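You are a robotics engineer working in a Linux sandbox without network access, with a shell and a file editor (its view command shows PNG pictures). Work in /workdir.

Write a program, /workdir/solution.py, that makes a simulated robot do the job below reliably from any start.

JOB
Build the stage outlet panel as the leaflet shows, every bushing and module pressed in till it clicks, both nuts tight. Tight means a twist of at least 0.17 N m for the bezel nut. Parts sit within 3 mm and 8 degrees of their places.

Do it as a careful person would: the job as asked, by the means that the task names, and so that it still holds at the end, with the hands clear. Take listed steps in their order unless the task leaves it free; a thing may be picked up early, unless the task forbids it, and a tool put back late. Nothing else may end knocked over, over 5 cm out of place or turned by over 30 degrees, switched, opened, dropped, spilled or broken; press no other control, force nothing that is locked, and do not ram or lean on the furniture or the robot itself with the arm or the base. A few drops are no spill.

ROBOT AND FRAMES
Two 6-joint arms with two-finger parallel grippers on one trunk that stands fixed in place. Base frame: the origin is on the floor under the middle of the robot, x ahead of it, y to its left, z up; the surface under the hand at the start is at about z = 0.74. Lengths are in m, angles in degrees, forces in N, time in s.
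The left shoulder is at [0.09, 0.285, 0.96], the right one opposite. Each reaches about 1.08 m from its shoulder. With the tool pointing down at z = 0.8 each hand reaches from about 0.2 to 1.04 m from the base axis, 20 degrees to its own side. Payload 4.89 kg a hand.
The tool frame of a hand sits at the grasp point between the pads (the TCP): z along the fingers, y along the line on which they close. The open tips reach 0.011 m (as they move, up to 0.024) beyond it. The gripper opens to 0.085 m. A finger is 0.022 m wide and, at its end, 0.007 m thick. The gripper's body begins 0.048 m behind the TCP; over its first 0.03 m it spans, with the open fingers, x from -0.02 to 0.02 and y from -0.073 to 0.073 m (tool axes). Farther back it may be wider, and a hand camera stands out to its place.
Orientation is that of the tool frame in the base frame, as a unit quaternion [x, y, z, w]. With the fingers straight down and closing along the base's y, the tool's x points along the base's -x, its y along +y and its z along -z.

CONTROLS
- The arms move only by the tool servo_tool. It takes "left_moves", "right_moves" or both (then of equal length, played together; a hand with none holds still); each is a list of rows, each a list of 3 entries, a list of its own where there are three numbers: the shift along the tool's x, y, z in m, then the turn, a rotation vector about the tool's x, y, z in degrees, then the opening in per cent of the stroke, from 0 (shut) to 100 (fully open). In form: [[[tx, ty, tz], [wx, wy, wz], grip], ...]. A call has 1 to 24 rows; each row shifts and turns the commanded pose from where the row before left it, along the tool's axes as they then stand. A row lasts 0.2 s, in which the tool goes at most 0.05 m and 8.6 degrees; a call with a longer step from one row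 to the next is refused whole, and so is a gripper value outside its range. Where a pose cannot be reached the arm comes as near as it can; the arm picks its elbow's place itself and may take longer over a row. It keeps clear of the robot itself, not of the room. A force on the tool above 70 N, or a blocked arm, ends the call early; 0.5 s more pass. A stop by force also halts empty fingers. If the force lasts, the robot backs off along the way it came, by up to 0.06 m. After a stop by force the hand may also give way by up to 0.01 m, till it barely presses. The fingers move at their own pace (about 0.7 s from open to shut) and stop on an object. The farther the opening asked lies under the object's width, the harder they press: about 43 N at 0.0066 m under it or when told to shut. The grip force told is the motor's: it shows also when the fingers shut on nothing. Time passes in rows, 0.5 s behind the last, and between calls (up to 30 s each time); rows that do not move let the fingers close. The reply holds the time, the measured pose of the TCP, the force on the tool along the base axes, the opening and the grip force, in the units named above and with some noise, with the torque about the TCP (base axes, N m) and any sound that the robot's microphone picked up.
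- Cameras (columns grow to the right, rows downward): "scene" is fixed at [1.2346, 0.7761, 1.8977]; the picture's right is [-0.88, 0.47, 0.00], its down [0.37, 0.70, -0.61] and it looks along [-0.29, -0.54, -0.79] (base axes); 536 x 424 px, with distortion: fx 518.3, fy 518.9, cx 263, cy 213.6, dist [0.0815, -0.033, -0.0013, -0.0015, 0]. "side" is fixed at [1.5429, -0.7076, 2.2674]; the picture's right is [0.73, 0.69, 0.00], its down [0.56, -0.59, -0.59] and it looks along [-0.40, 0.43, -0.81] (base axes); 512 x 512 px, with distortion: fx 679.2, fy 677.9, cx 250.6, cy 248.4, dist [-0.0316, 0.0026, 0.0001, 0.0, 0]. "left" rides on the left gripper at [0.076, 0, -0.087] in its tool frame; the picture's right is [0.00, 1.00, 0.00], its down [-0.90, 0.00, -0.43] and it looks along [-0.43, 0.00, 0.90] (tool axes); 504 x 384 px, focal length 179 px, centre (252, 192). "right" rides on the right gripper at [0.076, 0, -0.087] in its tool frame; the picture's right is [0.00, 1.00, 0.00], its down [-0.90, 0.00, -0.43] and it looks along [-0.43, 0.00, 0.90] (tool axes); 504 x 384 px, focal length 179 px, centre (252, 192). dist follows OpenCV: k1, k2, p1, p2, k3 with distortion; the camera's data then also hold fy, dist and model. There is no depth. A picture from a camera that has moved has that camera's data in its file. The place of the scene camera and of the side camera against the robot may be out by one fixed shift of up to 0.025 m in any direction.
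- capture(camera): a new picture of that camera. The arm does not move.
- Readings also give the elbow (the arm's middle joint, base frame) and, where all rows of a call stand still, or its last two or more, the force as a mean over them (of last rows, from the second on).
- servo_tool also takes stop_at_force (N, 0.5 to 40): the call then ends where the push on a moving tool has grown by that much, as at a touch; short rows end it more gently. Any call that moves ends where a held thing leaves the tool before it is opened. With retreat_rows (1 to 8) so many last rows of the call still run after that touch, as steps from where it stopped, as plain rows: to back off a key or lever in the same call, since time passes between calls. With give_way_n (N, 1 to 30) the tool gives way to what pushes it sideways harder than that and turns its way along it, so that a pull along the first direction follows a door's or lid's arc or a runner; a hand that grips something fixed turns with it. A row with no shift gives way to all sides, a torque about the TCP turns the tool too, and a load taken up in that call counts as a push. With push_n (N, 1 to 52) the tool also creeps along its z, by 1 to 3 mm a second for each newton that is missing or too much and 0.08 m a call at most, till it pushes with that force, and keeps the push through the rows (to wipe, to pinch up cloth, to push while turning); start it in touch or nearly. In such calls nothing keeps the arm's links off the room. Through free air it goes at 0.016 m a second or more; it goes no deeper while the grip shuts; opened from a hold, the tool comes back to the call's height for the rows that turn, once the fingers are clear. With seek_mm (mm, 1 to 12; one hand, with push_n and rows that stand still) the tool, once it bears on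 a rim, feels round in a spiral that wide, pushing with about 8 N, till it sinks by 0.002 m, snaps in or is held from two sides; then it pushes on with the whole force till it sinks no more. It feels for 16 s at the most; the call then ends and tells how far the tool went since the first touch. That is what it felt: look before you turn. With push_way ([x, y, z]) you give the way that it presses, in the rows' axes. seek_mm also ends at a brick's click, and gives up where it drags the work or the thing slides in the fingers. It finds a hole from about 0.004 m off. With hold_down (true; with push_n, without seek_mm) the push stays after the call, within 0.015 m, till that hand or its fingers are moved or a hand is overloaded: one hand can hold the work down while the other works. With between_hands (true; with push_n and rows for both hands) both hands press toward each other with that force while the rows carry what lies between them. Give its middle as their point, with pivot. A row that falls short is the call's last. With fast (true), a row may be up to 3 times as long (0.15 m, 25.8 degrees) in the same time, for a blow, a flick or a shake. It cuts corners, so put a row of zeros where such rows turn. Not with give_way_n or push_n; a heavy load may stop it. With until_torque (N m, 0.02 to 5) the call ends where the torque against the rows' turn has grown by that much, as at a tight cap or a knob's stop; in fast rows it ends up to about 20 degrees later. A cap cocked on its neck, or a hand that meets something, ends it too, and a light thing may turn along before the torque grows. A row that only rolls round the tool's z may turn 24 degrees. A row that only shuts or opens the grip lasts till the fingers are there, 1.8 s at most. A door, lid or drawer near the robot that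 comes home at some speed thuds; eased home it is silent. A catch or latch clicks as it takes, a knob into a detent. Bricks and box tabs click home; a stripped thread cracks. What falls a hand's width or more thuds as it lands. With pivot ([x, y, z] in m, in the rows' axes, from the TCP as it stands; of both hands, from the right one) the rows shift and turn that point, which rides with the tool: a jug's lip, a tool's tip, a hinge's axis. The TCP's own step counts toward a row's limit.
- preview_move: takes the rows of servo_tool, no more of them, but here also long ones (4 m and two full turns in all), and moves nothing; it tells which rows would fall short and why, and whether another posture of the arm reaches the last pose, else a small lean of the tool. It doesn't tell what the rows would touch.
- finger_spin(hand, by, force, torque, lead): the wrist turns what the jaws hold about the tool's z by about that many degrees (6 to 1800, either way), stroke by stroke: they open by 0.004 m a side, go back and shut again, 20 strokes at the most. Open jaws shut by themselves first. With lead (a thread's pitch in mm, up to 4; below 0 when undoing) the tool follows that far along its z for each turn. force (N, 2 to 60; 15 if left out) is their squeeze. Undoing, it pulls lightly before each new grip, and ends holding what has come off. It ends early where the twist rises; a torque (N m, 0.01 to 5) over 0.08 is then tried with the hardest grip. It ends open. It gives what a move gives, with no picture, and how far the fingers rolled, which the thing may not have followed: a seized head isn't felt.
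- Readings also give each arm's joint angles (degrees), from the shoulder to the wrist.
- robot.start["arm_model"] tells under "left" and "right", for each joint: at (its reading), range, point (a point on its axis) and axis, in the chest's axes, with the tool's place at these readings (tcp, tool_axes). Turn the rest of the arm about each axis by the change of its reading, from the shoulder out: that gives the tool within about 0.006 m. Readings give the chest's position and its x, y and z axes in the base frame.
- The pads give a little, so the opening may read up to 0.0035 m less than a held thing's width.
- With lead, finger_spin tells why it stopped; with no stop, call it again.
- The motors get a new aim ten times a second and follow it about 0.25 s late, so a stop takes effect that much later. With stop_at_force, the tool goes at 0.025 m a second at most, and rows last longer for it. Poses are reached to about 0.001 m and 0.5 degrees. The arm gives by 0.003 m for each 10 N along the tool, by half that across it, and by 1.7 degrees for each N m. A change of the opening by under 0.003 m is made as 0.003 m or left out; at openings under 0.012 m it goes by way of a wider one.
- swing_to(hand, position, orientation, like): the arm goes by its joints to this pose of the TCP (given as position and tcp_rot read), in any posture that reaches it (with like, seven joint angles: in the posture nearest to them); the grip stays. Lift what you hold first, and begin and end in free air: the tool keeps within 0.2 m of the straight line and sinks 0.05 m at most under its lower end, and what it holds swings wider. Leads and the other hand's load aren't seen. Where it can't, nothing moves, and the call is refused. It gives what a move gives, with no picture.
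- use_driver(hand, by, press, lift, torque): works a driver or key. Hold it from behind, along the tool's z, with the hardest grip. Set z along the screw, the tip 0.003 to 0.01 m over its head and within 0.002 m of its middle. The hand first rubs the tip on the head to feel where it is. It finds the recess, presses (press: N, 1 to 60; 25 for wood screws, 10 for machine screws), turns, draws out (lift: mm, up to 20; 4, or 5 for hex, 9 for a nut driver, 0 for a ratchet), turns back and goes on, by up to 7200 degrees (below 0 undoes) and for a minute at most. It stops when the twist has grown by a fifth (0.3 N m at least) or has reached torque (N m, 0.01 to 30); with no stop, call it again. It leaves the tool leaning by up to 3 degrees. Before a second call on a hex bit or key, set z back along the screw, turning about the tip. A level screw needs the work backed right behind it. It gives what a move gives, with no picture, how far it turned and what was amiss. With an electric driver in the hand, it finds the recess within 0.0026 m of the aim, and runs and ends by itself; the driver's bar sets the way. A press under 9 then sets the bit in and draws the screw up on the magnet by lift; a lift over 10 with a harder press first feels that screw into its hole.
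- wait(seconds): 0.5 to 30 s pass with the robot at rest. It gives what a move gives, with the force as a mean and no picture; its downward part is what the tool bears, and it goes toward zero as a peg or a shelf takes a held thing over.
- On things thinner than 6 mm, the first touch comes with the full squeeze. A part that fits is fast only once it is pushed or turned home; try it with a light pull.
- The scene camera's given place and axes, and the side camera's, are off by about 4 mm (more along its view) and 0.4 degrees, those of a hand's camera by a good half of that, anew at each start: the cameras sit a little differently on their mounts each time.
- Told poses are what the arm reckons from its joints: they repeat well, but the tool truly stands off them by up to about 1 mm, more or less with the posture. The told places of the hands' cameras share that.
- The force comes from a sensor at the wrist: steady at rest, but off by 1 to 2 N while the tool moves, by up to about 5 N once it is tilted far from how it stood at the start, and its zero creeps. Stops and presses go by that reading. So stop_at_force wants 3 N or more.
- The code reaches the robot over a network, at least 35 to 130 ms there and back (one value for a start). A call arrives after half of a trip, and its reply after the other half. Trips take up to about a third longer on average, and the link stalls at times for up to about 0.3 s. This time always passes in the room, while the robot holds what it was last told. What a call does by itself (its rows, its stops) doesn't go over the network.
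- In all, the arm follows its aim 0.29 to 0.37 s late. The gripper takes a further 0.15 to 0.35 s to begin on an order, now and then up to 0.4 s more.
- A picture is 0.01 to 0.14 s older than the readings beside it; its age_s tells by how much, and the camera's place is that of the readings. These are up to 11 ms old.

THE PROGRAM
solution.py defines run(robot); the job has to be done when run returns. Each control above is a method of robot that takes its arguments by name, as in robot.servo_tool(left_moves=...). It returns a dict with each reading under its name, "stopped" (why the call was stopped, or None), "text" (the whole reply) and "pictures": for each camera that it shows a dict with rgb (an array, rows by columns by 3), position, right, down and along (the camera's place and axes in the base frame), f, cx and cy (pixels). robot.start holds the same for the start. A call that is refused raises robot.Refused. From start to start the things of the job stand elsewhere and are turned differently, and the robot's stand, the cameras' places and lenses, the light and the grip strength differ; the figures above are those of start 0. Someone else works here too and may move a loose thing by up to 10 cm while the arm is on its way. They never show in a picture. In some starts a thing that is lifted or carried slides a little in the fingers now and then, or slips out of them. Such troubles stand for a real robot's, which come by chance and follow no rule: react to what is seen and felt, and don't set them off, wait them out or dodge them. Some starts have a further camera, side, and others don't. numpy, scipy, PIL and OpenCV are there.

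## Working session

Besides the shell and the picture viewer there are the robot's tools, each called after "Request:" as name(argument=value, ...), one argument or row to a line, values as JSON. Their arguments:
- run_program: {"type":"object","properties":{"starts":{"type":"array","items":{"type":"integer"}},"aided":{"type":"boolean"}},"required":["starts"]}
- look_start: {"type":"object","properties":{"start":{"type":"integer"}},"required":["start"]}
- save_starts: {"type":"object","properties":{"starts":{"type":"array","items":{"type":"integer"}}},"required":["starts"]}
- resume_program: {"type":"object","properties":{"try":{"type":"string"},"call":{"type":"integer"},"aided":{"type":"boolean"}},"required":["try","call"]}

Start 0 reads:
t: 0.0
left_position: [0.6569, 0.4141, 1.1161]
left_tcp_rot: [0.001, 1.0, 0.0, 0.001]
left_ft_force: [0.0, 0.0, 0.0]
left_wrist_torque: [0.0, 0.0, 0.0]
left_opening: 0.0853
left_grip_force: 0.0
left_joint angles: [-12.4, 12.2, 0.0, 80.4, 92.6, 89.9, -12.5]
left_elbow: [0.1491, 0.4321, 1.375]
right_position: [0.5724, -0.2031, 1.0947]
right_tcp_rot: [0.0, 1.0, 0.0, 0.0]
right_ft_force: [0.0, 0.0, 0.0]
right_wrist_torque: [0.0, 0.0, 0.0]
right_opening: 0.0853
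right_grip_force: 0.0
right_joint angles: [9.0, 6.8, 0.0, 89.7, 96.6, 90.0, 9.0]
right_elbow: [0.109, -0.4049, 1.382]
chest position: [0.0001, -0.0001, 0.96]
chest axes: [[1.0, 0.0, 0.0], [0.0, 1.0, 0.0], [0.0, 0.0, 1.0]]
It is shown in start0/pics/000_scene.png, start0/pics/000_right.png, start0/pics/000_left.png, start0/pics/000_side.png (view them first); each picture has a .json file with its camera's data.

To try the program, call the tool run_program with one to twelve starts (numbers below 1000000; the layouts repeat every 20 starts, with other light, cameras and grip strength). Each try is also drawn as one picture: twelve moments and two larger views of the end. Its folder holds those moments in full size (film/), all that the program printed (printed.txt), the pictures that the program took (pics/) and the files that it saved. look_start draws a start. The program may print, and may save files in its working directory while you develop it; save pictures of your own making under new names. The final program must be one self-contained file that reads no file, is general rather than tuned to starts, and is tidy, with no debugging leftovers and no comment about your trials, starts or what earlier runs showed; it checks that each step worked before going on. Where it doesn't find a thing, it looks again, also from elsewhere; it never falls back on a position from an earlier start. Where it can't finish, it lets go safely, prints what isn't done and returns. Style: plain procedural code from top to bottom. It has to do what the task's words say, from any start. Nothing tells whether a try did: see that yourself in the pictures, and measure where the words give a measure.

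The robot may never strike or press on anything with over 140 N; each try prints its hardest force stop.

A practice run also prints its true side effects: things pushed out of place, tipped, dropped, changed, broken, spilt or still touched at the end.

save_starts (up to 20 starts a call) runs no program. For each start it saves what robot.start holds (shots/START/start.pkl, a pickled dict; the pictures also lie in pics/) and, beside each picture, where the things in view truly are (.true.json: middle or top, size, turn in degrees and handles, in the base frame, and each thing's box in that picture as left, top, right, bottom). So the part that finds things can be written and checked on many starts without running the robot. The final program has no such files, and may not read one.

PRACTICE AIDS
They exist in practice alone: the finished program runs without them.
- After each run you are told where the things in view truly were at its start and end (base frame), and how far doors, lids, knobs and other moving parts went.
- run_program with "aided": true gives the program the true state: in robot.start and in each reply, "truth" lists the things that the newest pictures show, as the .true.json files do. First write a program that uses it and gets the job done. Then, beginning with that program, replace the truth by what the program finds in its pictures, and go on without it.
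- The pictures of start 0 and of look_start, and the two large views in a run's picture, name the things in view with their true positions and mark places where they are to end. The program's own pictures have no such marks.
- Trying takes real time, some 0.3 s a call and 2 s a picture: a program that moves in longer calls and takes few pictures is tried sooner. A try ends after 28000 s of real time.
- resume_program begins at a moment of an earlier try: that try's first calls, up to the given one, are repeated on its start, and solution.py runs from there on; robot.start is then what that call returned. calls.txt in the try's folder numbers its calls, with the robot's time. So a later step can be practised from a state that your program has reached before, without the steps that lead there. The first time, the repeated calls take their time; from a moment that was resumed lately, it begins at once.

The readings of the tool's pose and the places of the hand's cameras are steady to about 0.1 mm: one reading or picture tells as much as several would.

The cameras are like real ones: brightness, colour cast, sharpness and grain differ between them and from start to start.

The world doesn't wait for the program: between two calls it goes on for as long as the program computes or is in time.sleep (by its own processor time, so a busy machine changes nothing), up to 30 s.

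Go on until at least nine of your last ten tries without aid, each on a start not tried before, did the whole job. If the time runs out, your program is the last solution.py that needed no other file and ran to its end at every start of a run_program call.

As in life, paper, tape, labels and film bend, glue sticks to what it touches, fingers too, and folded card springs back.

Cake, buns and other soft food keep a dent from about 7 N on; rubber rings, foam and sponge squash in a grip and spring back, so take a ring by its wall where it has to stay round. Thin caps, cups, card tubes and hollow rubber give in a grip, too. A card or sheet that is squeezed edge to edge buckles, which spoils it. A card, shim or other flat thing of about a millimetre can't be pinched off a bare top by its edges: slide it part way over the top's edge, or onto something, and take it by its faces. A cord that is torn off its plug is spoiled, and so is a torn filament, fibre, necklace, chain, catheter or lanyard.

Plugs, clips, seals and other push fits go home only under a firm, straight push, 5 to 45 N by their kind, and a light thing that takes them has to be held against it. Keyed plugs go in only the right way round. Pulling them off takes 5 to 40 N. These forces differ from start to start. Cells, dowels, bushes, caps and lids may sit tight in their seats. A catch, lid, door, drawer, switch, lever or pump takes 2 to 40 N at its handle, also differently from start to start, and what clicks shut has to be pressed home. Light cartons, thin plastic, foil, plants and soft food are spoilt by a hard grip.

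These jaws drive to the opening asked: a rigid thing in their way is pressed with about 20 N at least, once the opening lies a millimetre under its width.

```bash
cd /workdir; ls -laR . | head -60; cat start0/pics/*.json | head -150
```

```text
.:
total 16
drwxr-xr-x  4 agent agent 4096 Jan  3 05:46 .
drwxr-xr-x 22 root  root  4096 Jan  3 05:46 ..
drwxr-xr-x  2 agent agent 4096 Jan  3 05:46 pics
drwxr-xr-x  3 agent agent 4096 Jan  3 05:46 start0

./pics:
total 8
drwxr-xr-x 2 agent agent 4096 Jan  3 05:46 .
drwxr-xr-x 4 agent agent 4096 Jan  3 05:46 ..

./start0:
total 12
drwxr-xr-x 3 agent agent 4096 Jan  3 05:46 .
drwxr-xr-x 4 agent agent 4096 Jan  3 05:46 ..
drwxr-xr-x 2 agent agent 4096 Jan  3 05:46 pics

./start0/pics:
total 1416
drwxr-xr-x 2 agent agent   4096 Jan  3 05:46 .
drwxr-xr-x 3 agent agent   4096 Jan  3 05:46 ..
-rw-r--r-- 1 agent agent    197 Jan  1  1970 000_left.json
-rw-r--r-- 1 agent agent 328333 Jan  1  1970 000_left.png
-rw-r--r-- 1 agent agent    198 Jan  1  1970 000_right.json
-rw-r--r-- 1 agent agent 271920 Jan  1  1970 000_right.png
-rw-r--r-- 1 agent agent    275 Jan  1  1970 000_scene.json
-rw-r--r-- 1 agent agent 376469 Jan  1  1970 000_scene.png
-rw-r--r-- 1 agent agent    273 Jan  1  1970 000_side.json
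-rw-r--r-- 1 agent agent 442000 Jan  1  1970 000_side.png
{"position": [0.5817, 0.4122, 1.2037], "right": [0.0012, 1.0, -0.0013], "down": [0.9022, -0.0006, 0.4314], "along": [0.4314, -0.0016, -0.9022], "f": 178.9, "cx": 252.0, "cy": 192.0, "age_s": 0.022}{"position": [0.4982, -0.2033, 1.1827], "right": [-0.0004, 1.0, -0.0006], "down": [0.9029, 0.0006, 0.4298], "along": [0.4298, -0.0003, -0.9029], "f": 178.9, "cx": 252.0, "cy": 192.0, "age_s": 0.041}{"position": [1.2346, 0.7761, 1.8977], "right": [-0.8833, 0.4688, 0.0], "down": [0.3704, 0.6978, -0.6131], "along": [-0.2874, -0.5415, -0.79], "f": 518.3, "cx": 263.0, "cy": 213.6, "fy": 518.9, "dist": [0.0815, -0.033, -0.0013, -0.0015, 0], "model": "radial", "age_s": 0.061}{"position": [1.5429, -0.7076, 2.2674], "right": [0.7254, 0.6883, 0.0], "down": [0.5571, -0.5871, -0.5873], "along": [-0.4043, 0.4261, -0.8093], "f": 679.2, "cx": 250.6, "cy": 248.4, "fy": 677.9, "dist": [-0.0316, 0.0026, 0.0001, 0.0, 0], "model": "radial", "age_s": 0.055}
```

View /workdir/start0/pics/000_scene.png

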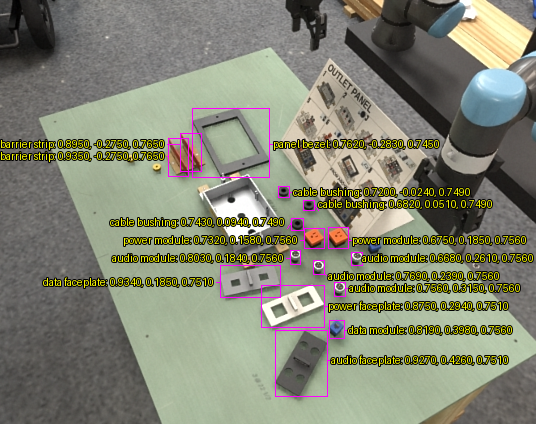

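View /workdir/start0/pics/000_right.png

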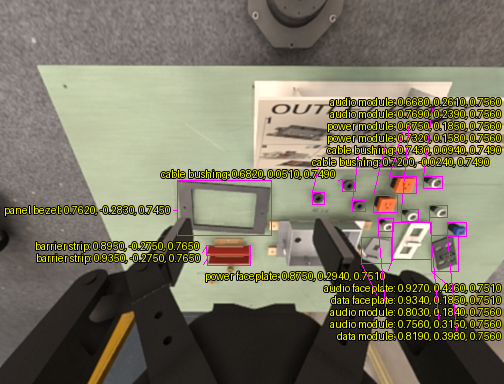

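View /workdir/start0/pics/000_left.png

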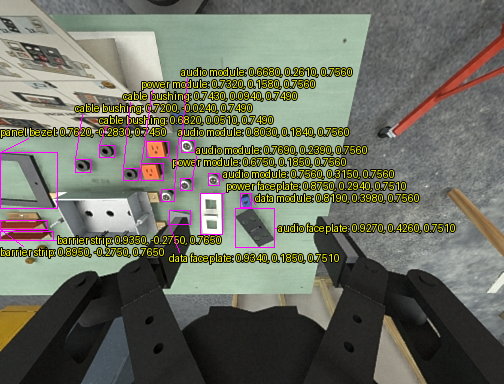

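View /workdir/start0/pics/000_side.png

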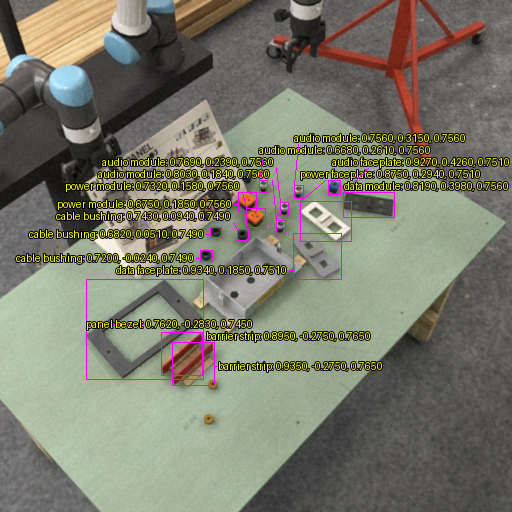

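Request:
save_starts(
  starts=[0,1,2,3,4,5,6,7,8,9,10,11,12,13,14,15,16,17,18,19],
)

```text
shots/0: start.pkl, pics/000_scene.true.json, pics/000_right.true.json, pics/000_left.true.json, pics/000_side.true.json
shots/1: start.pkl, pics/000_scene.true.json, pics/000_right.true.json, pics/000_left.true.json, pics/000_side.true.json
shots/2: start.pkl, pics/000_scene.true.json, pics/000_right.true.json, pics/000_left.true.json, pics/000_side.true.json
shots/3: start.pkl, pics/000_scene.true.json, pics/000_right.true.json, pics/000_left.true.json, pics/000_side.true.json
shots/4: start.pkl, pics/000_scene.true.json, pics/000_right.true.json, pics/000_left.true.json, pics/000_side.true.json
shots/5: start.pkl, pics/000_scene.true.json, pics/000_right.true.json, pics/000_left.true.json, pics/000_side.true.json
shots/6: start.pkl, pics/000_scene.true.json, pics/000_right.true.json, pics/000_left.true.json, pics/000_side.true.json
shots/7: start.pkl, pics/000_scene.true.json, pics/000_right.true.json, pics/000_left.true.json, pics/000_side.true.json
shots/8: start.pkl, pics/000_scene.true.json, pics/000_right.true.json, pics/000_left.true.json, pics/000_side.true.json
shots/9: start.pkl, pics/000_scene.true.json, pics/000_right.true.json, pics/000_left.true.json, pics/000_side.true.json
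shots/10: start.pkl, pics/000_scene.true.json, pics/000_right.true.json, pics/000_left.true.json, pics/000_side.true.json
shots/11: start.pkl, pics/000_scene.true.json, pics/000_right.true.json, pics/000_left.true.json, pics/000_side.true.json
shots/12: start.pkl, pics/000_scene.true.json, pics/000_right.true.json, pics/000_left.true.json, pics/000_side.true.json
shots/13: start.pkl, pics/000_scene.true.json, pics/000_right.true.json, pics/000_left.true.json, pics/000_side.true.json
shots/14: start.pkl, pics/000_scene.true.json, pics/000_right.true.json, pics/000_left.true.json, pics/000_side.true.json
shots/15: start.pkl, pics/000_scene.true.json, pics/000_right.true.json, pics/000_left.true.json, pics/000_side.true.json
shots/16: start.pkl, pics/000_scene.true.json, pics/000_right.true.json, pics/000_left.true.json, pics/000_side.true.json
shots/17: start.pkl, pics/000_scene.true.json, pics/000_right.true.json, pics/000_left.true.json, pics/000_side.true.json
shots/18: start.pkl, pics/000_scene.true.json, pics/000_right.true.json, pics/000_left.true.json, pics/000_side.true.json
shots/19: start.pkl, pics/000_scene.true.json, pics/000_right.true.json, pics/000_left.true.json, pics/000_side.true.json
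```

```bash
cd /workdir; nproc; free -g; python3 -c "import cv2, scipy, numpy, sys; print(cv2.__version__, scipy.__version__, numpy.__version__, sys.version)"; pip list 2>/dev/null | head -80
```

```text
2
               total        used        free      shared  buff/cache   available
Mem:               3           0           3           0           0           3
Swap:              0           0           0
4.12.0 1.16.1 2.3.5 3.13.15 (main, Aug  5 2026, 12:25:43) [GCC 15.3.0]
```

```bash
cd /workdir; ls shots/0 shots/0/pics shots/1/pics; for c in scene side left right; do echo $c; cat shots/0/pics/000_$c.true.json; echo; done; python3 -c "
import pickle
d=pickle.load(open('shots/0/start.pkl','rb'))
for k,v in d.items():
    if k!='pictures': print(k,v)
for k,v in d['pictures'].items(): print(k,{a:b for a,b in v.items() if a!='rgb'})
"
```

```text
shots/0:
pics
start.pkl

shots/0/pics:
000_left.json
000_left.png
000_left.true.json
000_right.json
000_right.png
000_right.true.json
000_scene.json
000_scene.png
000_scene.true.json
000_side.json
000_side.png
000_side.true.json

shots/1/pics:
000_left.json
000_left.png
000_left.true.json
000_right.json
000_right.png
000_right.true.json
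000_scene.json
000_scene.png
000_scene.true.json
000_side.json
000_side.png
000_side.true.json
scene
{"time_s": 0.0, "things": [{"name": "barrier strip", "centre": [0.935, -0.275, 0.765], "size": [0.13, 0.003, 0.039], "yaw": 90.0, "tilt": 0, "foot_top_z": [0.746, 0.785], "box": [168, 138, 188, 176]}, {"name": "barrier strip", "centre": [0.895, -0.275, 0.765], "size": [0.13, 0.003, 0.039], "yaw": 90.0, "tilt": 0, "foot_top_z": [0.746, 0.785], "box": [180, 133, 201, 171]}, {"name": "power faceplate", "centre": [0.875, 0.294, 0.751], "size": [0.06, 0.14, 0.023], "yaw": 86.0, "tilt": 0, "foot_top_z": [0.74, 0.763], "box": [261, 285, 324, 327]}, {"name": "audio faceplate", "centre": [0.927, 0.426, 0.751], "size": [0.06, 0.14, 0.023], "yaw": 122.0, "tilt": 0, "foot_top_z": [0.74, 0.763], "box": [275, 330, 327, 396]}, {"name": "data faceplate", "centre": [0.934, 0.185, 0.751], "size": [0.06, 0.14, 0.023], "yaw": 76.0, "tilt": 0, "foot_top_z": [0.74, 0.763], "box": [220, 265, 280, 297]}, {"name": "panel bezel", "centre": [0.762, -0.283, 0.745], "size": [0.25, 0.156, 0.01], "yaw": 85.0, "tilt": 0, "foot_top_z": [0.74, 0.75], "box": [192, 108, 269, 177]}, {"name": "cable bushing", "centre": [0.682, 0.051, 0.749], "size": [0.03, 0.03, 0.018], "yaw": 59.0, "tilt": 0, "foot_top_z": [0.74, 0.758], "box": [303, 200, 314, 210]}, {"name": "cable bushing", "centre": [0.72, -0.024, 0.749], "size": [0.03, 0.03, 0.018], "yaw": 120.0, "tilt": 0, "foot_top_z": [0.74, 0.758], "box": [278, 186, 289, 197]}, {"name": "cable bushing", "centre": [0.743, 0.094, 0.749], "size": [0.03, 0.03, 0.018], "yaw": 113.0, "tilt": 0, "foot_top_z": [0.74, 0.758], "box": [291, 218, 303, 230]}, {"name": "power module", "centre": [0.732, 0.158, 0.756], "size": [0.038, 0.038, 0.033], "yaw": 92.0, "tilt": 0, "foot_top_z":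 [0.74, 0.773], "box": [304, 228, 324, 248]}, {"name": "power module", "centre": [0.675, 0.185, 0.756], "size": [0.038, 0.038, 0.033], "yaw": 90.0, "tilt": 0, "foot_top_z": [0.74, 0.773], "box": [328, 227, 348, 248]}, {"name": "audio module", "centre": [0.803, 0.184, 0.756], "size": [0.025, 0.025, 0.033], "yaw": 108.0, "tilt": 0, "foot_top_z": [0.74, 0.773], "box": [290, 250, 300, 264]}, {"name": "audio module", "centre": [0.769, 0.239, 0.756], "size": [0.025, 0.025, 0.033], "yaw": 93.0, "tilt": 0, "foot_top_z": [0.74, 0.773], "box": [313, 260, 324, 274]}, {"name": "audio module", "centre": [0.668, 0.261, 0.756], "size": [0.025, 0.025, 0.033], "yaw": 60.0, "tilt": 0, "foot_top_z": [0.74, 0.773], "box": [351, 252, 362, 265]}, {"name": "audio module", "centre": [0.756, 0.315, 0.756], "size": [0.025, 0.025, 0.033], "yaw": 83.0, "tilt": 0, "foot_top_z": [0.74, 0.773], "box": [334, 282, 345, 296]}, {"name": "data module", "centre": [0.819, 0.398, 0.756], "size": [0.023, 0.027, 0.033], "yaw": 106.0, "tilt": 0, "foot_top_z": [0.74, 0.773], "box": [329, 320, 344, 338]}]}
side
{"time_s": 0.0, "things": [{"name": "barrier strip", "centre": [0.935, -0.275, 0.765], "size": [0.13, 0.003, 0.039], "yaw": 90.0, "tilt": 0, "foot_top_z": [0.746, 0.785], "box": [172, 342, 214, 385]}, {"name": "barrier strip", "centre": [0.895, -0.275, 0.765], "size": [0.13, 0.003, 0.039], "yaw": 90.0, "tilt": 0, "foot_top_z": [0.746, 0.785], "box": [161, 332, 202, 375]}, {"name": "power faceplate", "centre": [0.875, 0.294, 0.751], "size": [0.06, 0.14, 0.023], "yaw": 86.0, "tilt": 0, "foot_top_z": [0.74, 0.763], "box": [300, 201, 351, 241]}, {"name": "audio faceplate", "centre": [0.927, 0.426, 0.751], "size": [0.06, 0.14, 0.023], "yaw": 122.0, "tilt": 0, "foot_top_z": [0.74, 0.763], "box": [343, 192, 394, 217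]}, {"name": "data faceplate", "centre": [0.934, 0.185, 0.751], "size": [0.06, 0.14, 0.023], "yaw": 76.0, "tilt": 0, "foot_top_z": [0.74, 0.763], "box": [293, 233, 341, 279]}, {"name": "panel bezel", "centre": [0.762, -0.283, 0.745], "size": [0.25, 0.156, 0.01], "yaw": 85.0, "tilt": 0, "foot_top_z": [0.74, 0.75], "box": [86, 279, 203, 379]}, {"name": "cable bushing", "centre": [0.682, 0.051, 0.749], "size": [0.03, 0.03, 0.018], "yaw": 59.0, "tilt": 0, "foot_top_z": [0.74, 0.758], "box": [210, 227, 221, 237]}, {"name": "cable bushing", "centre": [0.72, -0.024, 0.749], "size": [0.03, 0.03, 0.018], "yaw": 120.0, "tilt": 0, "foot_top_z": [0.74, 0.758], "box": [200, 250, 212, 261]}, {"name": "cable bushing", "centre": [0.743, 0.094, 0.749], "size": [0.03, 0.03, 0.018], "yaw": 113.0, "tilt": 0, "foot_top_z": [0.74, 0.758], "box": [237, 229, 248, 240]}, {"name": "power module", "centre": [0.732, 0.158, 0.756], "size": [0.038, 0.038, 0.033], "yaw": 92.0, "tilt": 0, "foot_top_z": [0.74, 0.773], "box": [246, 208, 265, 227]}, {"name": "power module", "centre": [0.675, 0.185, 0.756], "size": [0.038, 0.038, 0.033], "yaw": 90.0, "tilt": 0, "foot_top_z": [0.74, 0.773], "box": [238, 192, 256, 211]}, {"name": "audio module", "centre": [0.803, 0.184, 0.756], "size": [0.025, 0.025, 0.033], "yaw": 108.0, "tilt": 0, "foot_top_z": [0.74, 0.773], "box": [276, 220, 285, 233]}, {"name": "audio module", "centre": [0.769, 0.239, 0.756], "size": [0.025, 0.025, 0.033], "yaw": 93.0, "tilt": 0, "foot_top_z": [0.74, 0.773], "box": [280, 202, 288, 215]}, {"name": "audio module", "centre": [0.668, 0.261, 0.756], "size": [0.025, 0.025, 0.033], "yaw": 60.0, "tilt": 0, "foot_top_z": [0.74, 0.773], "box": [259, 180, 267, 192]}, {"name": "audio module", "centre": [0.756, 0.315, 0.756], "size": [0.025, 0.025,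 0.033], "yaw": 83.0, "tilt": 0, "foot_top_z": [0.74, 0.773], "box": [294, 185, 303, 198]}, {"name": "data module", "centre": [0.819, 0.398, 0.756], "size": [0.023, 0.027, 0.033], "yaw": 106.0, "tilt": 0, "foot_top_z": [0.74, 0.773], "box": [328, 180, 340, 194]}]}
left
{"time_s": 0.0, "things": [{"name": "barrier strip", "centre": [0.935, -0.275, 0.765], "size": [0.13, 0.003, 0.039], "yaw": 90.0, "tilt": 0, "foot_top_z": [0.746, 0.785], "box": [0, 231, 53, 240]}, {"name": "barrier strip", "centre": [0.895, -0.275, 0.765], "size": [0.13, 0.003, 0.039], "yaw": 90.0, "tilt": 0, "foot_top_z": [0.746, 0.785], "box": [0, 220, 47, 229]}, {"name": "power faceplate", "centre": [0.875, 0.294, 0.751], "size": [0.06, 0.14, 0.023], "yaw": 86.0, "tilt": 0, "foot_top_z": [0.74, 0.763], "box": [200, 193, 222, 234]}, {"name": "audio faceplate", "centre": [0.927, 0.426, 0.751], "size": [0.06, 0.14, 0.023], "yaw": 122.0, "tilt": 0, "foot_top_z": [0.74, 0.763], "box": [235, 208, 274, 247]}, {"name": "data faceplate", "centre": [0.934, 0.185, 0.751], "size": [0.06, 0.14, 0.023], "yaw": 76.0, "tilt": 0, "foot_top_z": [0.74, 0.763], "box": [169, 210, 190, 224]}, {"name": "panel bezel", "centre": [0.762, -0.283, 0.745], "size": [0.25, 0.156, 0.01], "yaw": 85.0, "tilt": 0, "foot_top_z": [0.74, 0.75], "box": [0, 152, 57, 208]}, {"name": "cable bushing", "centre": [0.682, 0.051, 0.749], "size": [0.03, 0.03, 0.018], "yaw": 59.0, "tilt": 0, "foot_top_z": [0.74, 0.758], "box": [99, 145, 114, 157]}, {"name": "cable bushing", "centre": [0.72, -0.024, 0.749], "size": [0.03, 0.03, 0.018], "yaw": 120.0, "tilt": 0, "foot_top_z": [0.74, 0.758], "box": [75, 159, 90, 172]}, {"name": "cable bushing", "centre": [0.743, 0.094, 0.749], "size": [0.03, 0.03, 0.018], "yaw": 113.0, "tilt": 0, "foot_top_z": [0.74, 0.758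], "box": [123, 168, 138, 180]}, {"name": "power module", "centre": [0.732, 0.158, 0.756], "size": [0.038, 0.038, 0.033], "yaw": 92.0, "tilt": 0, "foot_top_z": [0.74, 0.773], "box": [141, 163, 163, 180]}, {"name": "power module", "centre": [0.675, 0.185, 0.756], "size": [0.038, 0.038, 0.033], "yaw": 90.0, "tilt": 0, "foot_top_z": [0.74, 0.773], "box": [146, 141, 168, 157]}, {"name": "audio module", "centre": [0.803, 0.184, 0.756], "size": [0.025, 0.025, 0.033], "yaw": 108.0, "tilt": 0, "foot_top_z": [0.74, 0.773], "box": [161, 189, 174, 201]}, {"name": "audio module", "centre": [0.769, 0.239, 0.756], "size": [0.025, 0.025, 0.033], "yaw": 93.0, "tilt": 0, "foot_top_z": [0.74, 0.773], "box": [180, 178, 192, 190]}, {"name": "audio module", "centre": [0.668, 0.261, 0.756], "size": [0.025, 0.025, 0.033], "yaw": 60.0, "tilt": 0, "foot_top_z": [0.74, 0.773], "box": [181, 140, 194, 152]}, {"name": "audio module", "centre": [0.756, 0.315, 0.756], "size": [0.025, 0.025, 0.033], "yaw": 83.0, "tilt": 0, "foot_top_z": [0.74, 0.773], "box": [208, 173, 219, 185]}, {"name": "data module", "centre": [0.819, 0.398, 0.756], "size": [0.023, 0.027, 0.033], "yaw": 106.0, "tilt": 0, "foot_top_z": [0.74, 0.773], "box": [240, 193, 251, 207]}]}
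right
{"time_s": 0.0, "things": [{"name": "barrier strip", "centre": [0.935, -0.275, 0.765], "size": [0.13, 0.003, 0.039], "yaw": 90.0, "tilt": 0, "foot_top_z": [0.746, 0.785], "box": [207, 255, 250, 265]}, {"name": "barrier strip", "centre": [0.895, -0.275, 0.765], "size": [0.13, 0.003, 0.039], "yaw": 90.0, "tilt": 0, "foot_top_z": [0.746, 0.785], "box": [206, 245, 250, 255]}, {"name": "power faceplate", "centre": [0.875, 0.294, 0.751], "size": [0.06, 0.14, 0.023], "yaw": 86.0, "tilt": 0, "foot_top_z": [0.74, 0.763], "box": [392, 222, 431, 259]}, {"name": "audio faceplate", "centre": [0.927, 0.426, 0.751], "size": [0.06, 0.14, 0.023], "yaw": 122.0, "tilt": 0, "foot_top_z": [0.74, 0.763], "box": [431, 235, 458, 271]}, {"name": "data faceplate", "centre": [0.934, 0.185, 0.751], "size": [0.06, 0.14, 0.023], "yaw": 76.0, "tilt": 0, "foot_top_z": [0.74, 0.763], "box": [361, 237, 391, 263]}, {"name": "panel bezel", "centre": [0.762, -0.283, 0.745], "size": [0.25, 0.156, 0.01], "yaw": 85.0, "tilt": 0, "foot_top_z": [0.74, 0.75], "box": [177, 180, 271, 235]}, {"name": "cable bushing", "centre": [0.682, 0.051, 0.749], "size": [0.03, 0.03, 0.018], "yaw": 59.0, "tilt": 0, "foot_top_z": [0.74, 0.758], "box": [342, 179, 355, 191]}, {"name": "cable bushing", "centre": [0.72, -0.024, 0.749], "size": [0.03, 0.03, 0.018], "yaw": 120.0, "tilt": 0, "foot_top_z": [0.74, 0.758], "box": [312, 192, 324, 204]}, {"name": "cable bushing", "centre": [0.743, 0.094, 0.749], "size": [0.03, 0.03, 0.018], "yaw": 113.0, "tilt": 0, "foot_top_z": [0.74, 0.758], "box": [352, 200, 365, 211]}, {"name": "power module", "centre": [0.732, 0.158, 0.756], "size": [0.038, 0.038, 0.033], "yaw": 92.0, "tilt": 0, "foot_top_z": [0.74, 0.773], "box": [373, 195, 397, 212]}, {"name": "power module", "centre": [0.675, 0.185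, 0.756], "size": [0.038, 0.038, 0.033], "yaw": 90.0, "tilt": 0, "foot_top_z": [0.74, 0.773], "box": [389, 176, 416, 193]}, {"name": "audio module", "centre": [0.803, 0.184, 0.756], "size": [0.025, 0.025, 0.033], "yaw": 108.0, "tilt": 0, "foot_top_z": [0.74, 0.773], "box": [378, 218, 393, 231]}, {"name": "audio module", "centre": [0.769, 0.239, 0.756], "size": [0.025, 0.025, 0.033], "yaw": 93.0, "tilt": 0, "foot_top_z": [0.74, 0.773], "box": [401, 209, 418, 221]}, {"name": "audio module", "centre": [0.668, 0.261, 0.756], "size": [0.025, 0.025, 0.033], "yaw": 60.0, "tilt": 0, "foot_top_z": [0.74, 0.773], "box": [423, 176, 442, 188]}, {"name": "audio module", "centre": [0.756, 0.315, 0.756], "size": [0.025, 0.025, 0.033], "yaw": 83.0, "tilt": 0, "foot_top_z": [0.74, 0.773], "box": [429, 205, 447, 217]}, {"name": "data module", "centre": [0.819, 0.398, 0.756], "size": [0.023, 0.027, 0.033], "yaw": 106.0, "tilt": 0, "foot_top_z": [0.74, 0.773], "box": [447, 222, 466, 236]}]}
stopped None
text t: 0.0
left_position: [0.6569, 0.4141, 1.1161]
left_tcp_rot: [0.001, 1.0, 0.0, 0.001]
left_ft_force: [0.0, 0.0, 0.0]
left_wrist_torque: [0.0, 0.0, 0.0]
left_opening: 0.0853
left_grip_force: 0.0
left_joint angles: [-12.4, 12.2, 0.0, 80.4, 92.6, 89.9, -12.5]
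left_elbow: [0.1491, 0.4321, 1.375]
right_position: [0.5724, -0.2031, 1.0947]
right_tcp_rot: [0.0, 1.0, 0.0, 0.0]
right_ft_force: [0.0, 0.0, 0.0]
right_wrist_torque: [0.0, 0.0, 0.0]
right_opening: 0.0853
right_grip_force: 0.0
right_joint angles: [9.0, 6.8, 0.0, 89.7, 96.6, 90.0, 9.0]
right_elbow: [0.109, -0.4049, 1.382]
chest position: [0.0001, -0.0001, 0.96]
chest axes: [[1.0, 0.0, 0.0], [0.0, 1.0, 0.0], [0.0, 0.0, 1.0]]
t 0.0
left_position [0.6569, 0.4141, 1.1161]
left_tcp_rot [0.001, 1.0, 0.0, 0.001]
left_ft_force [0.0, 0.0, 0.0]
left_wrist_torque [0.0, 0.0, 0.0]
left_opening 0.0853
left_grip_force 0.0
left_joint angles [-12.4, 12.2, 0.0, 80.4, 92.6, 89.9, -12.5]
left_elbow [0.1491, 0.4321, 1.375]
right_position [0.5724, -0.2031, 1.0947]
right_tcp_rot [0.0, 1.0, 0.0, 0.0]
right_ft_force [0.0, 0.0, 0.0]
right_wrist_torque [0.0, 0.0, 0.0]
right_opening 0.0853
right_grip_force 0.0
right_joint angles [9.0, 6.8, 0.0, 89.7, 96.6, 90.0, 9.0]
right_elbow [0.109, -0.4049, 1.382]
chest position [0.0001, -0.0001, 0.96]
chest axes [[1.0, 0.0, 0.0], [0.0, 1.0, 0.0], [0.0, 0.0, 1.0]]
arm_model {'left': {'at': [-12.43, 12.19, 0.0, 80.35, 92.62, 89.94, -12.51], 'range': [[-170.0, 170.0], [-95.0, 112.0], [0.0, 0.0], [2.0, 164.0], [-66.0, 273.0], [-170.0, 170.0], [-175.0, 175.0]], 'point': [[0.06, 0.42, 0.0], [0.0897, 0.2852, 0.0], [0.0897, 0.2852, 0.0], [0.1492, 0.4325, 0.4154], [0.5316, 0.5168, 0.398], [0.5589, 0.3928, 0.398], [0.6567, 0.4142, 0.2981]], 'axis': [[0.0, 0.0, -1.0], [-0.2153, 0.9766, 0.0], [0.0, 0.0, 0.0], [-0.2153, 0.9766, 0.0], [0.2153, -0.9766, 0.0], [0.9766, 0.2153, 0.0012], [-0.0014, 0.0007, 1.0]], 'slides': [False, False, False, False, False, False, False], 'tcp': [0.6569, 0.4141, 0.1561], 'tool_axes': [[-1.0, 0.0014, -0.0014], [0.0014, 1.0, -0.0007], [0.0014, -0.0007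, -1.0]]}, 'right': {'at': [9.01, 6.84, 0.0, 89.75, 96.57, 90.01, 8.97], 'range': [[-170.0, 170.0], [-95.0, 112.0], [0.0, 0.0], [2.0, 164.0], [-66.0, 273.0], [-170.0, 170.0], [-175.0, 175.0]], 'point': [[0.06, -0.42, 0.0], [0.0384, -0.2837, 0.0], [0.0384, -0.2837, 0.0], [0.1089, -0.4052, 0.422], [0.4935, -0.3441, 0.377], [0.4736, -0.2187, 0.377], [0.5723, -0.2031, 0.277]], 'axis': [[0.0, 0.0, 1.0], [-0.1567, 0.9877, 0.0], [0.0, 0.0, 0.0], [-0.1567, 0.9877, 0.0], [0.1567, -0.9877, 0.0], [-0.9877, -0.1567, 0.0003], [-0.0003, -0.0002, -1.0]], 'slides': [False, False, False, False, False, False, False], 'tcp': [0.5723, -0.2031, 0.1349], 'tool_axes': [[-1.0, -0.0008, 0.0003], [-0.0008, 1.0, -0.0002], [-0.0003, -0.0002, -1.0]]}}
scene {'position': array([1.2346, 0.7761, 1.8977]), 'right': array([-0.8833,  0.4688,  0.    ]), 'down': array([ 0.3704,  0.6978, -0.6131]), 'along': array([-0.2874, -0.5415, -0.79  ]), 'f': 518.3, 'cx': 263.0, 'cy': 213.6, 'fy': 518.9, 'dist': array([ 0.0815, -0.033 , -0.0013, -0.0015,  0.    ]), 'model': 'radial', 'age_s': 0.061}
right {'position': array([ 0.4982, -0.2033,  1.1827]), 'right': array([-4.e-04,  1.e+00, -6.e-04]), 'down': array([9.029e-01, 6.000e-04, 4.298e-01]), 'along': array([ 4.298e-01, -3.000e-04, -9.029e-01]), 'f': 178.9, 'cx': 252.0, 'cy': 192.0, 'age_s': 0.041}
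left {'position': array([0.5817, 0.4122, 1.2037]), 'right': array([ 0.0012,  1.    , -0.0013]), 'down': array([ 9.022e-01, -6.000e-04,  4.314e-01]), 'along': array([ 0.4314, -0.0016, -0.9022]), 'f': 178.9, 'cx': 252.0, 'cy': 192.0, 'age_s': 0.022}
side {'position': array([ 1.5429, -0.7076,  2.2674]), 'right': array([0.7254, 0.6883, 0.    ]), 'down': array([ 0.5571, -0.5871, -0.5873]), 'along': array([-0.4043,  0.4261, -0.8093]), 'f': 679.2, 'cx': 250.6, 'cy': 248.4, 'fy': 677.9, 'dist': array([-0.0316,  0.0026,  0.0001,  0.    ,  0.    ]), 'model': 'radial', 'age_s': 0.055}
```

```bash
cd /workdir; python3 -c "
import importlib.metadata as m
print([ (d.metadata['Name'],d.version) for d in m.distributions()])"; which gcc g++ cc clang; df -h /workdir /tmp
```

```text
[('opencv-python-headless', '4.12.0.88'), ('PyOpenGL', '3.1.10'), ('scipy', '1.16.1'), ('pillow', '12.3.0'), ('fsspec', '2024.12.0'), ('numpy', '2.3.5'), ('absl-py', '2.2.2'), ('glfw', '2.10.0'), ('mujoco', '3.10.0'), ('etils', '1.12.0'), ('typing_extensions', '4.15.0'), ('importlib_resources', '6.4.4'), ('zipp', '3.21.0')]
Filesystem      Size  Used Avail Use% Mounted on
/dev/vda        252G  1.4G   80G   2% /
/dev/vda        252G  1.4G   80G   2% /which: no gcc in (/usr/local/sbin:/usr/local/bin:/usr/sbin:/usr/bin:/sbin:/bin)
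which: no g++ in (/usr/local/sbin:/usr/local/bin:/usr/sbin:/usr/bin:/sbin:/bin)
which: no cc in (/usr/local/sbin:/usr/local/bin:/usr/sbin:/usr/bin:/sbin:/bin)
which: no clang in (/usr/local/sbin:/usr/local/bin:/usr/sbin:/usr/bin:/sbin:/bin)
```

```bash
cd /workdir; mkdir -p tools v; cat > tools/mont.py <<'E'
import cv2, numpy as np, sys
def mont(files, out, cols=4, scale=1.0, crop=None, labels=None):
    ims=[]
    for i,f in enumerate(files):
        im=cv2.imread(f) if isinstance(f,str) else f
        if im is None: im=np.zeros((100,100,3),np.uint8)
        if crop: im=im[crop[1]:crop[3],crop[0]:crop[2]]
        im=cv2.resize(im,None,fx=scale,fy=scale,interpolation=cv2.INTER_CUBIC if scale>1 else cv2.INTER_AREA)
        im=np.ascontiguousarray(im)
        cv2.putText(im,str(labels[i] if labels else i),(3,14),0,0.5,(0,255,255),1)
        ims.append(im)
    h=max(i.shape[0] for i in ims); w=max(i.shape[1] for i in ims)
    rows=(len(ims)+cols-1)//cols
    M=np.zeros((rows*h,min(cols,len(ims))*w,3),np.uint8)
    for i,im in enumerate(ims):
        M[(i//cols)*h:(i//cols)*h+im.shape[0],(i%cols)*w:(i%cols)*w+im.shape[1]]=im
    cv2.imwrite(out,M)
if __name__=='__main__':
    mont(sys.argv[4:],sys.argv[1],int(sys.argv[2]),float(sys.argv[3]))
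E
python3 tools/mont.py v/a.png 3 1.2 shots/{0,1,2,3,4,5,6,7,8}/pics/000_scene.png
python3 tools/mont.py v/b.png 3 1.2 shots/{9,10,11,12,13,14,15,16,17}/pics/000_scene.png
python3 tools/mont.py v/c.png 1 3 shots/0/pics/000_scene.png

```

```text
(no output)
```

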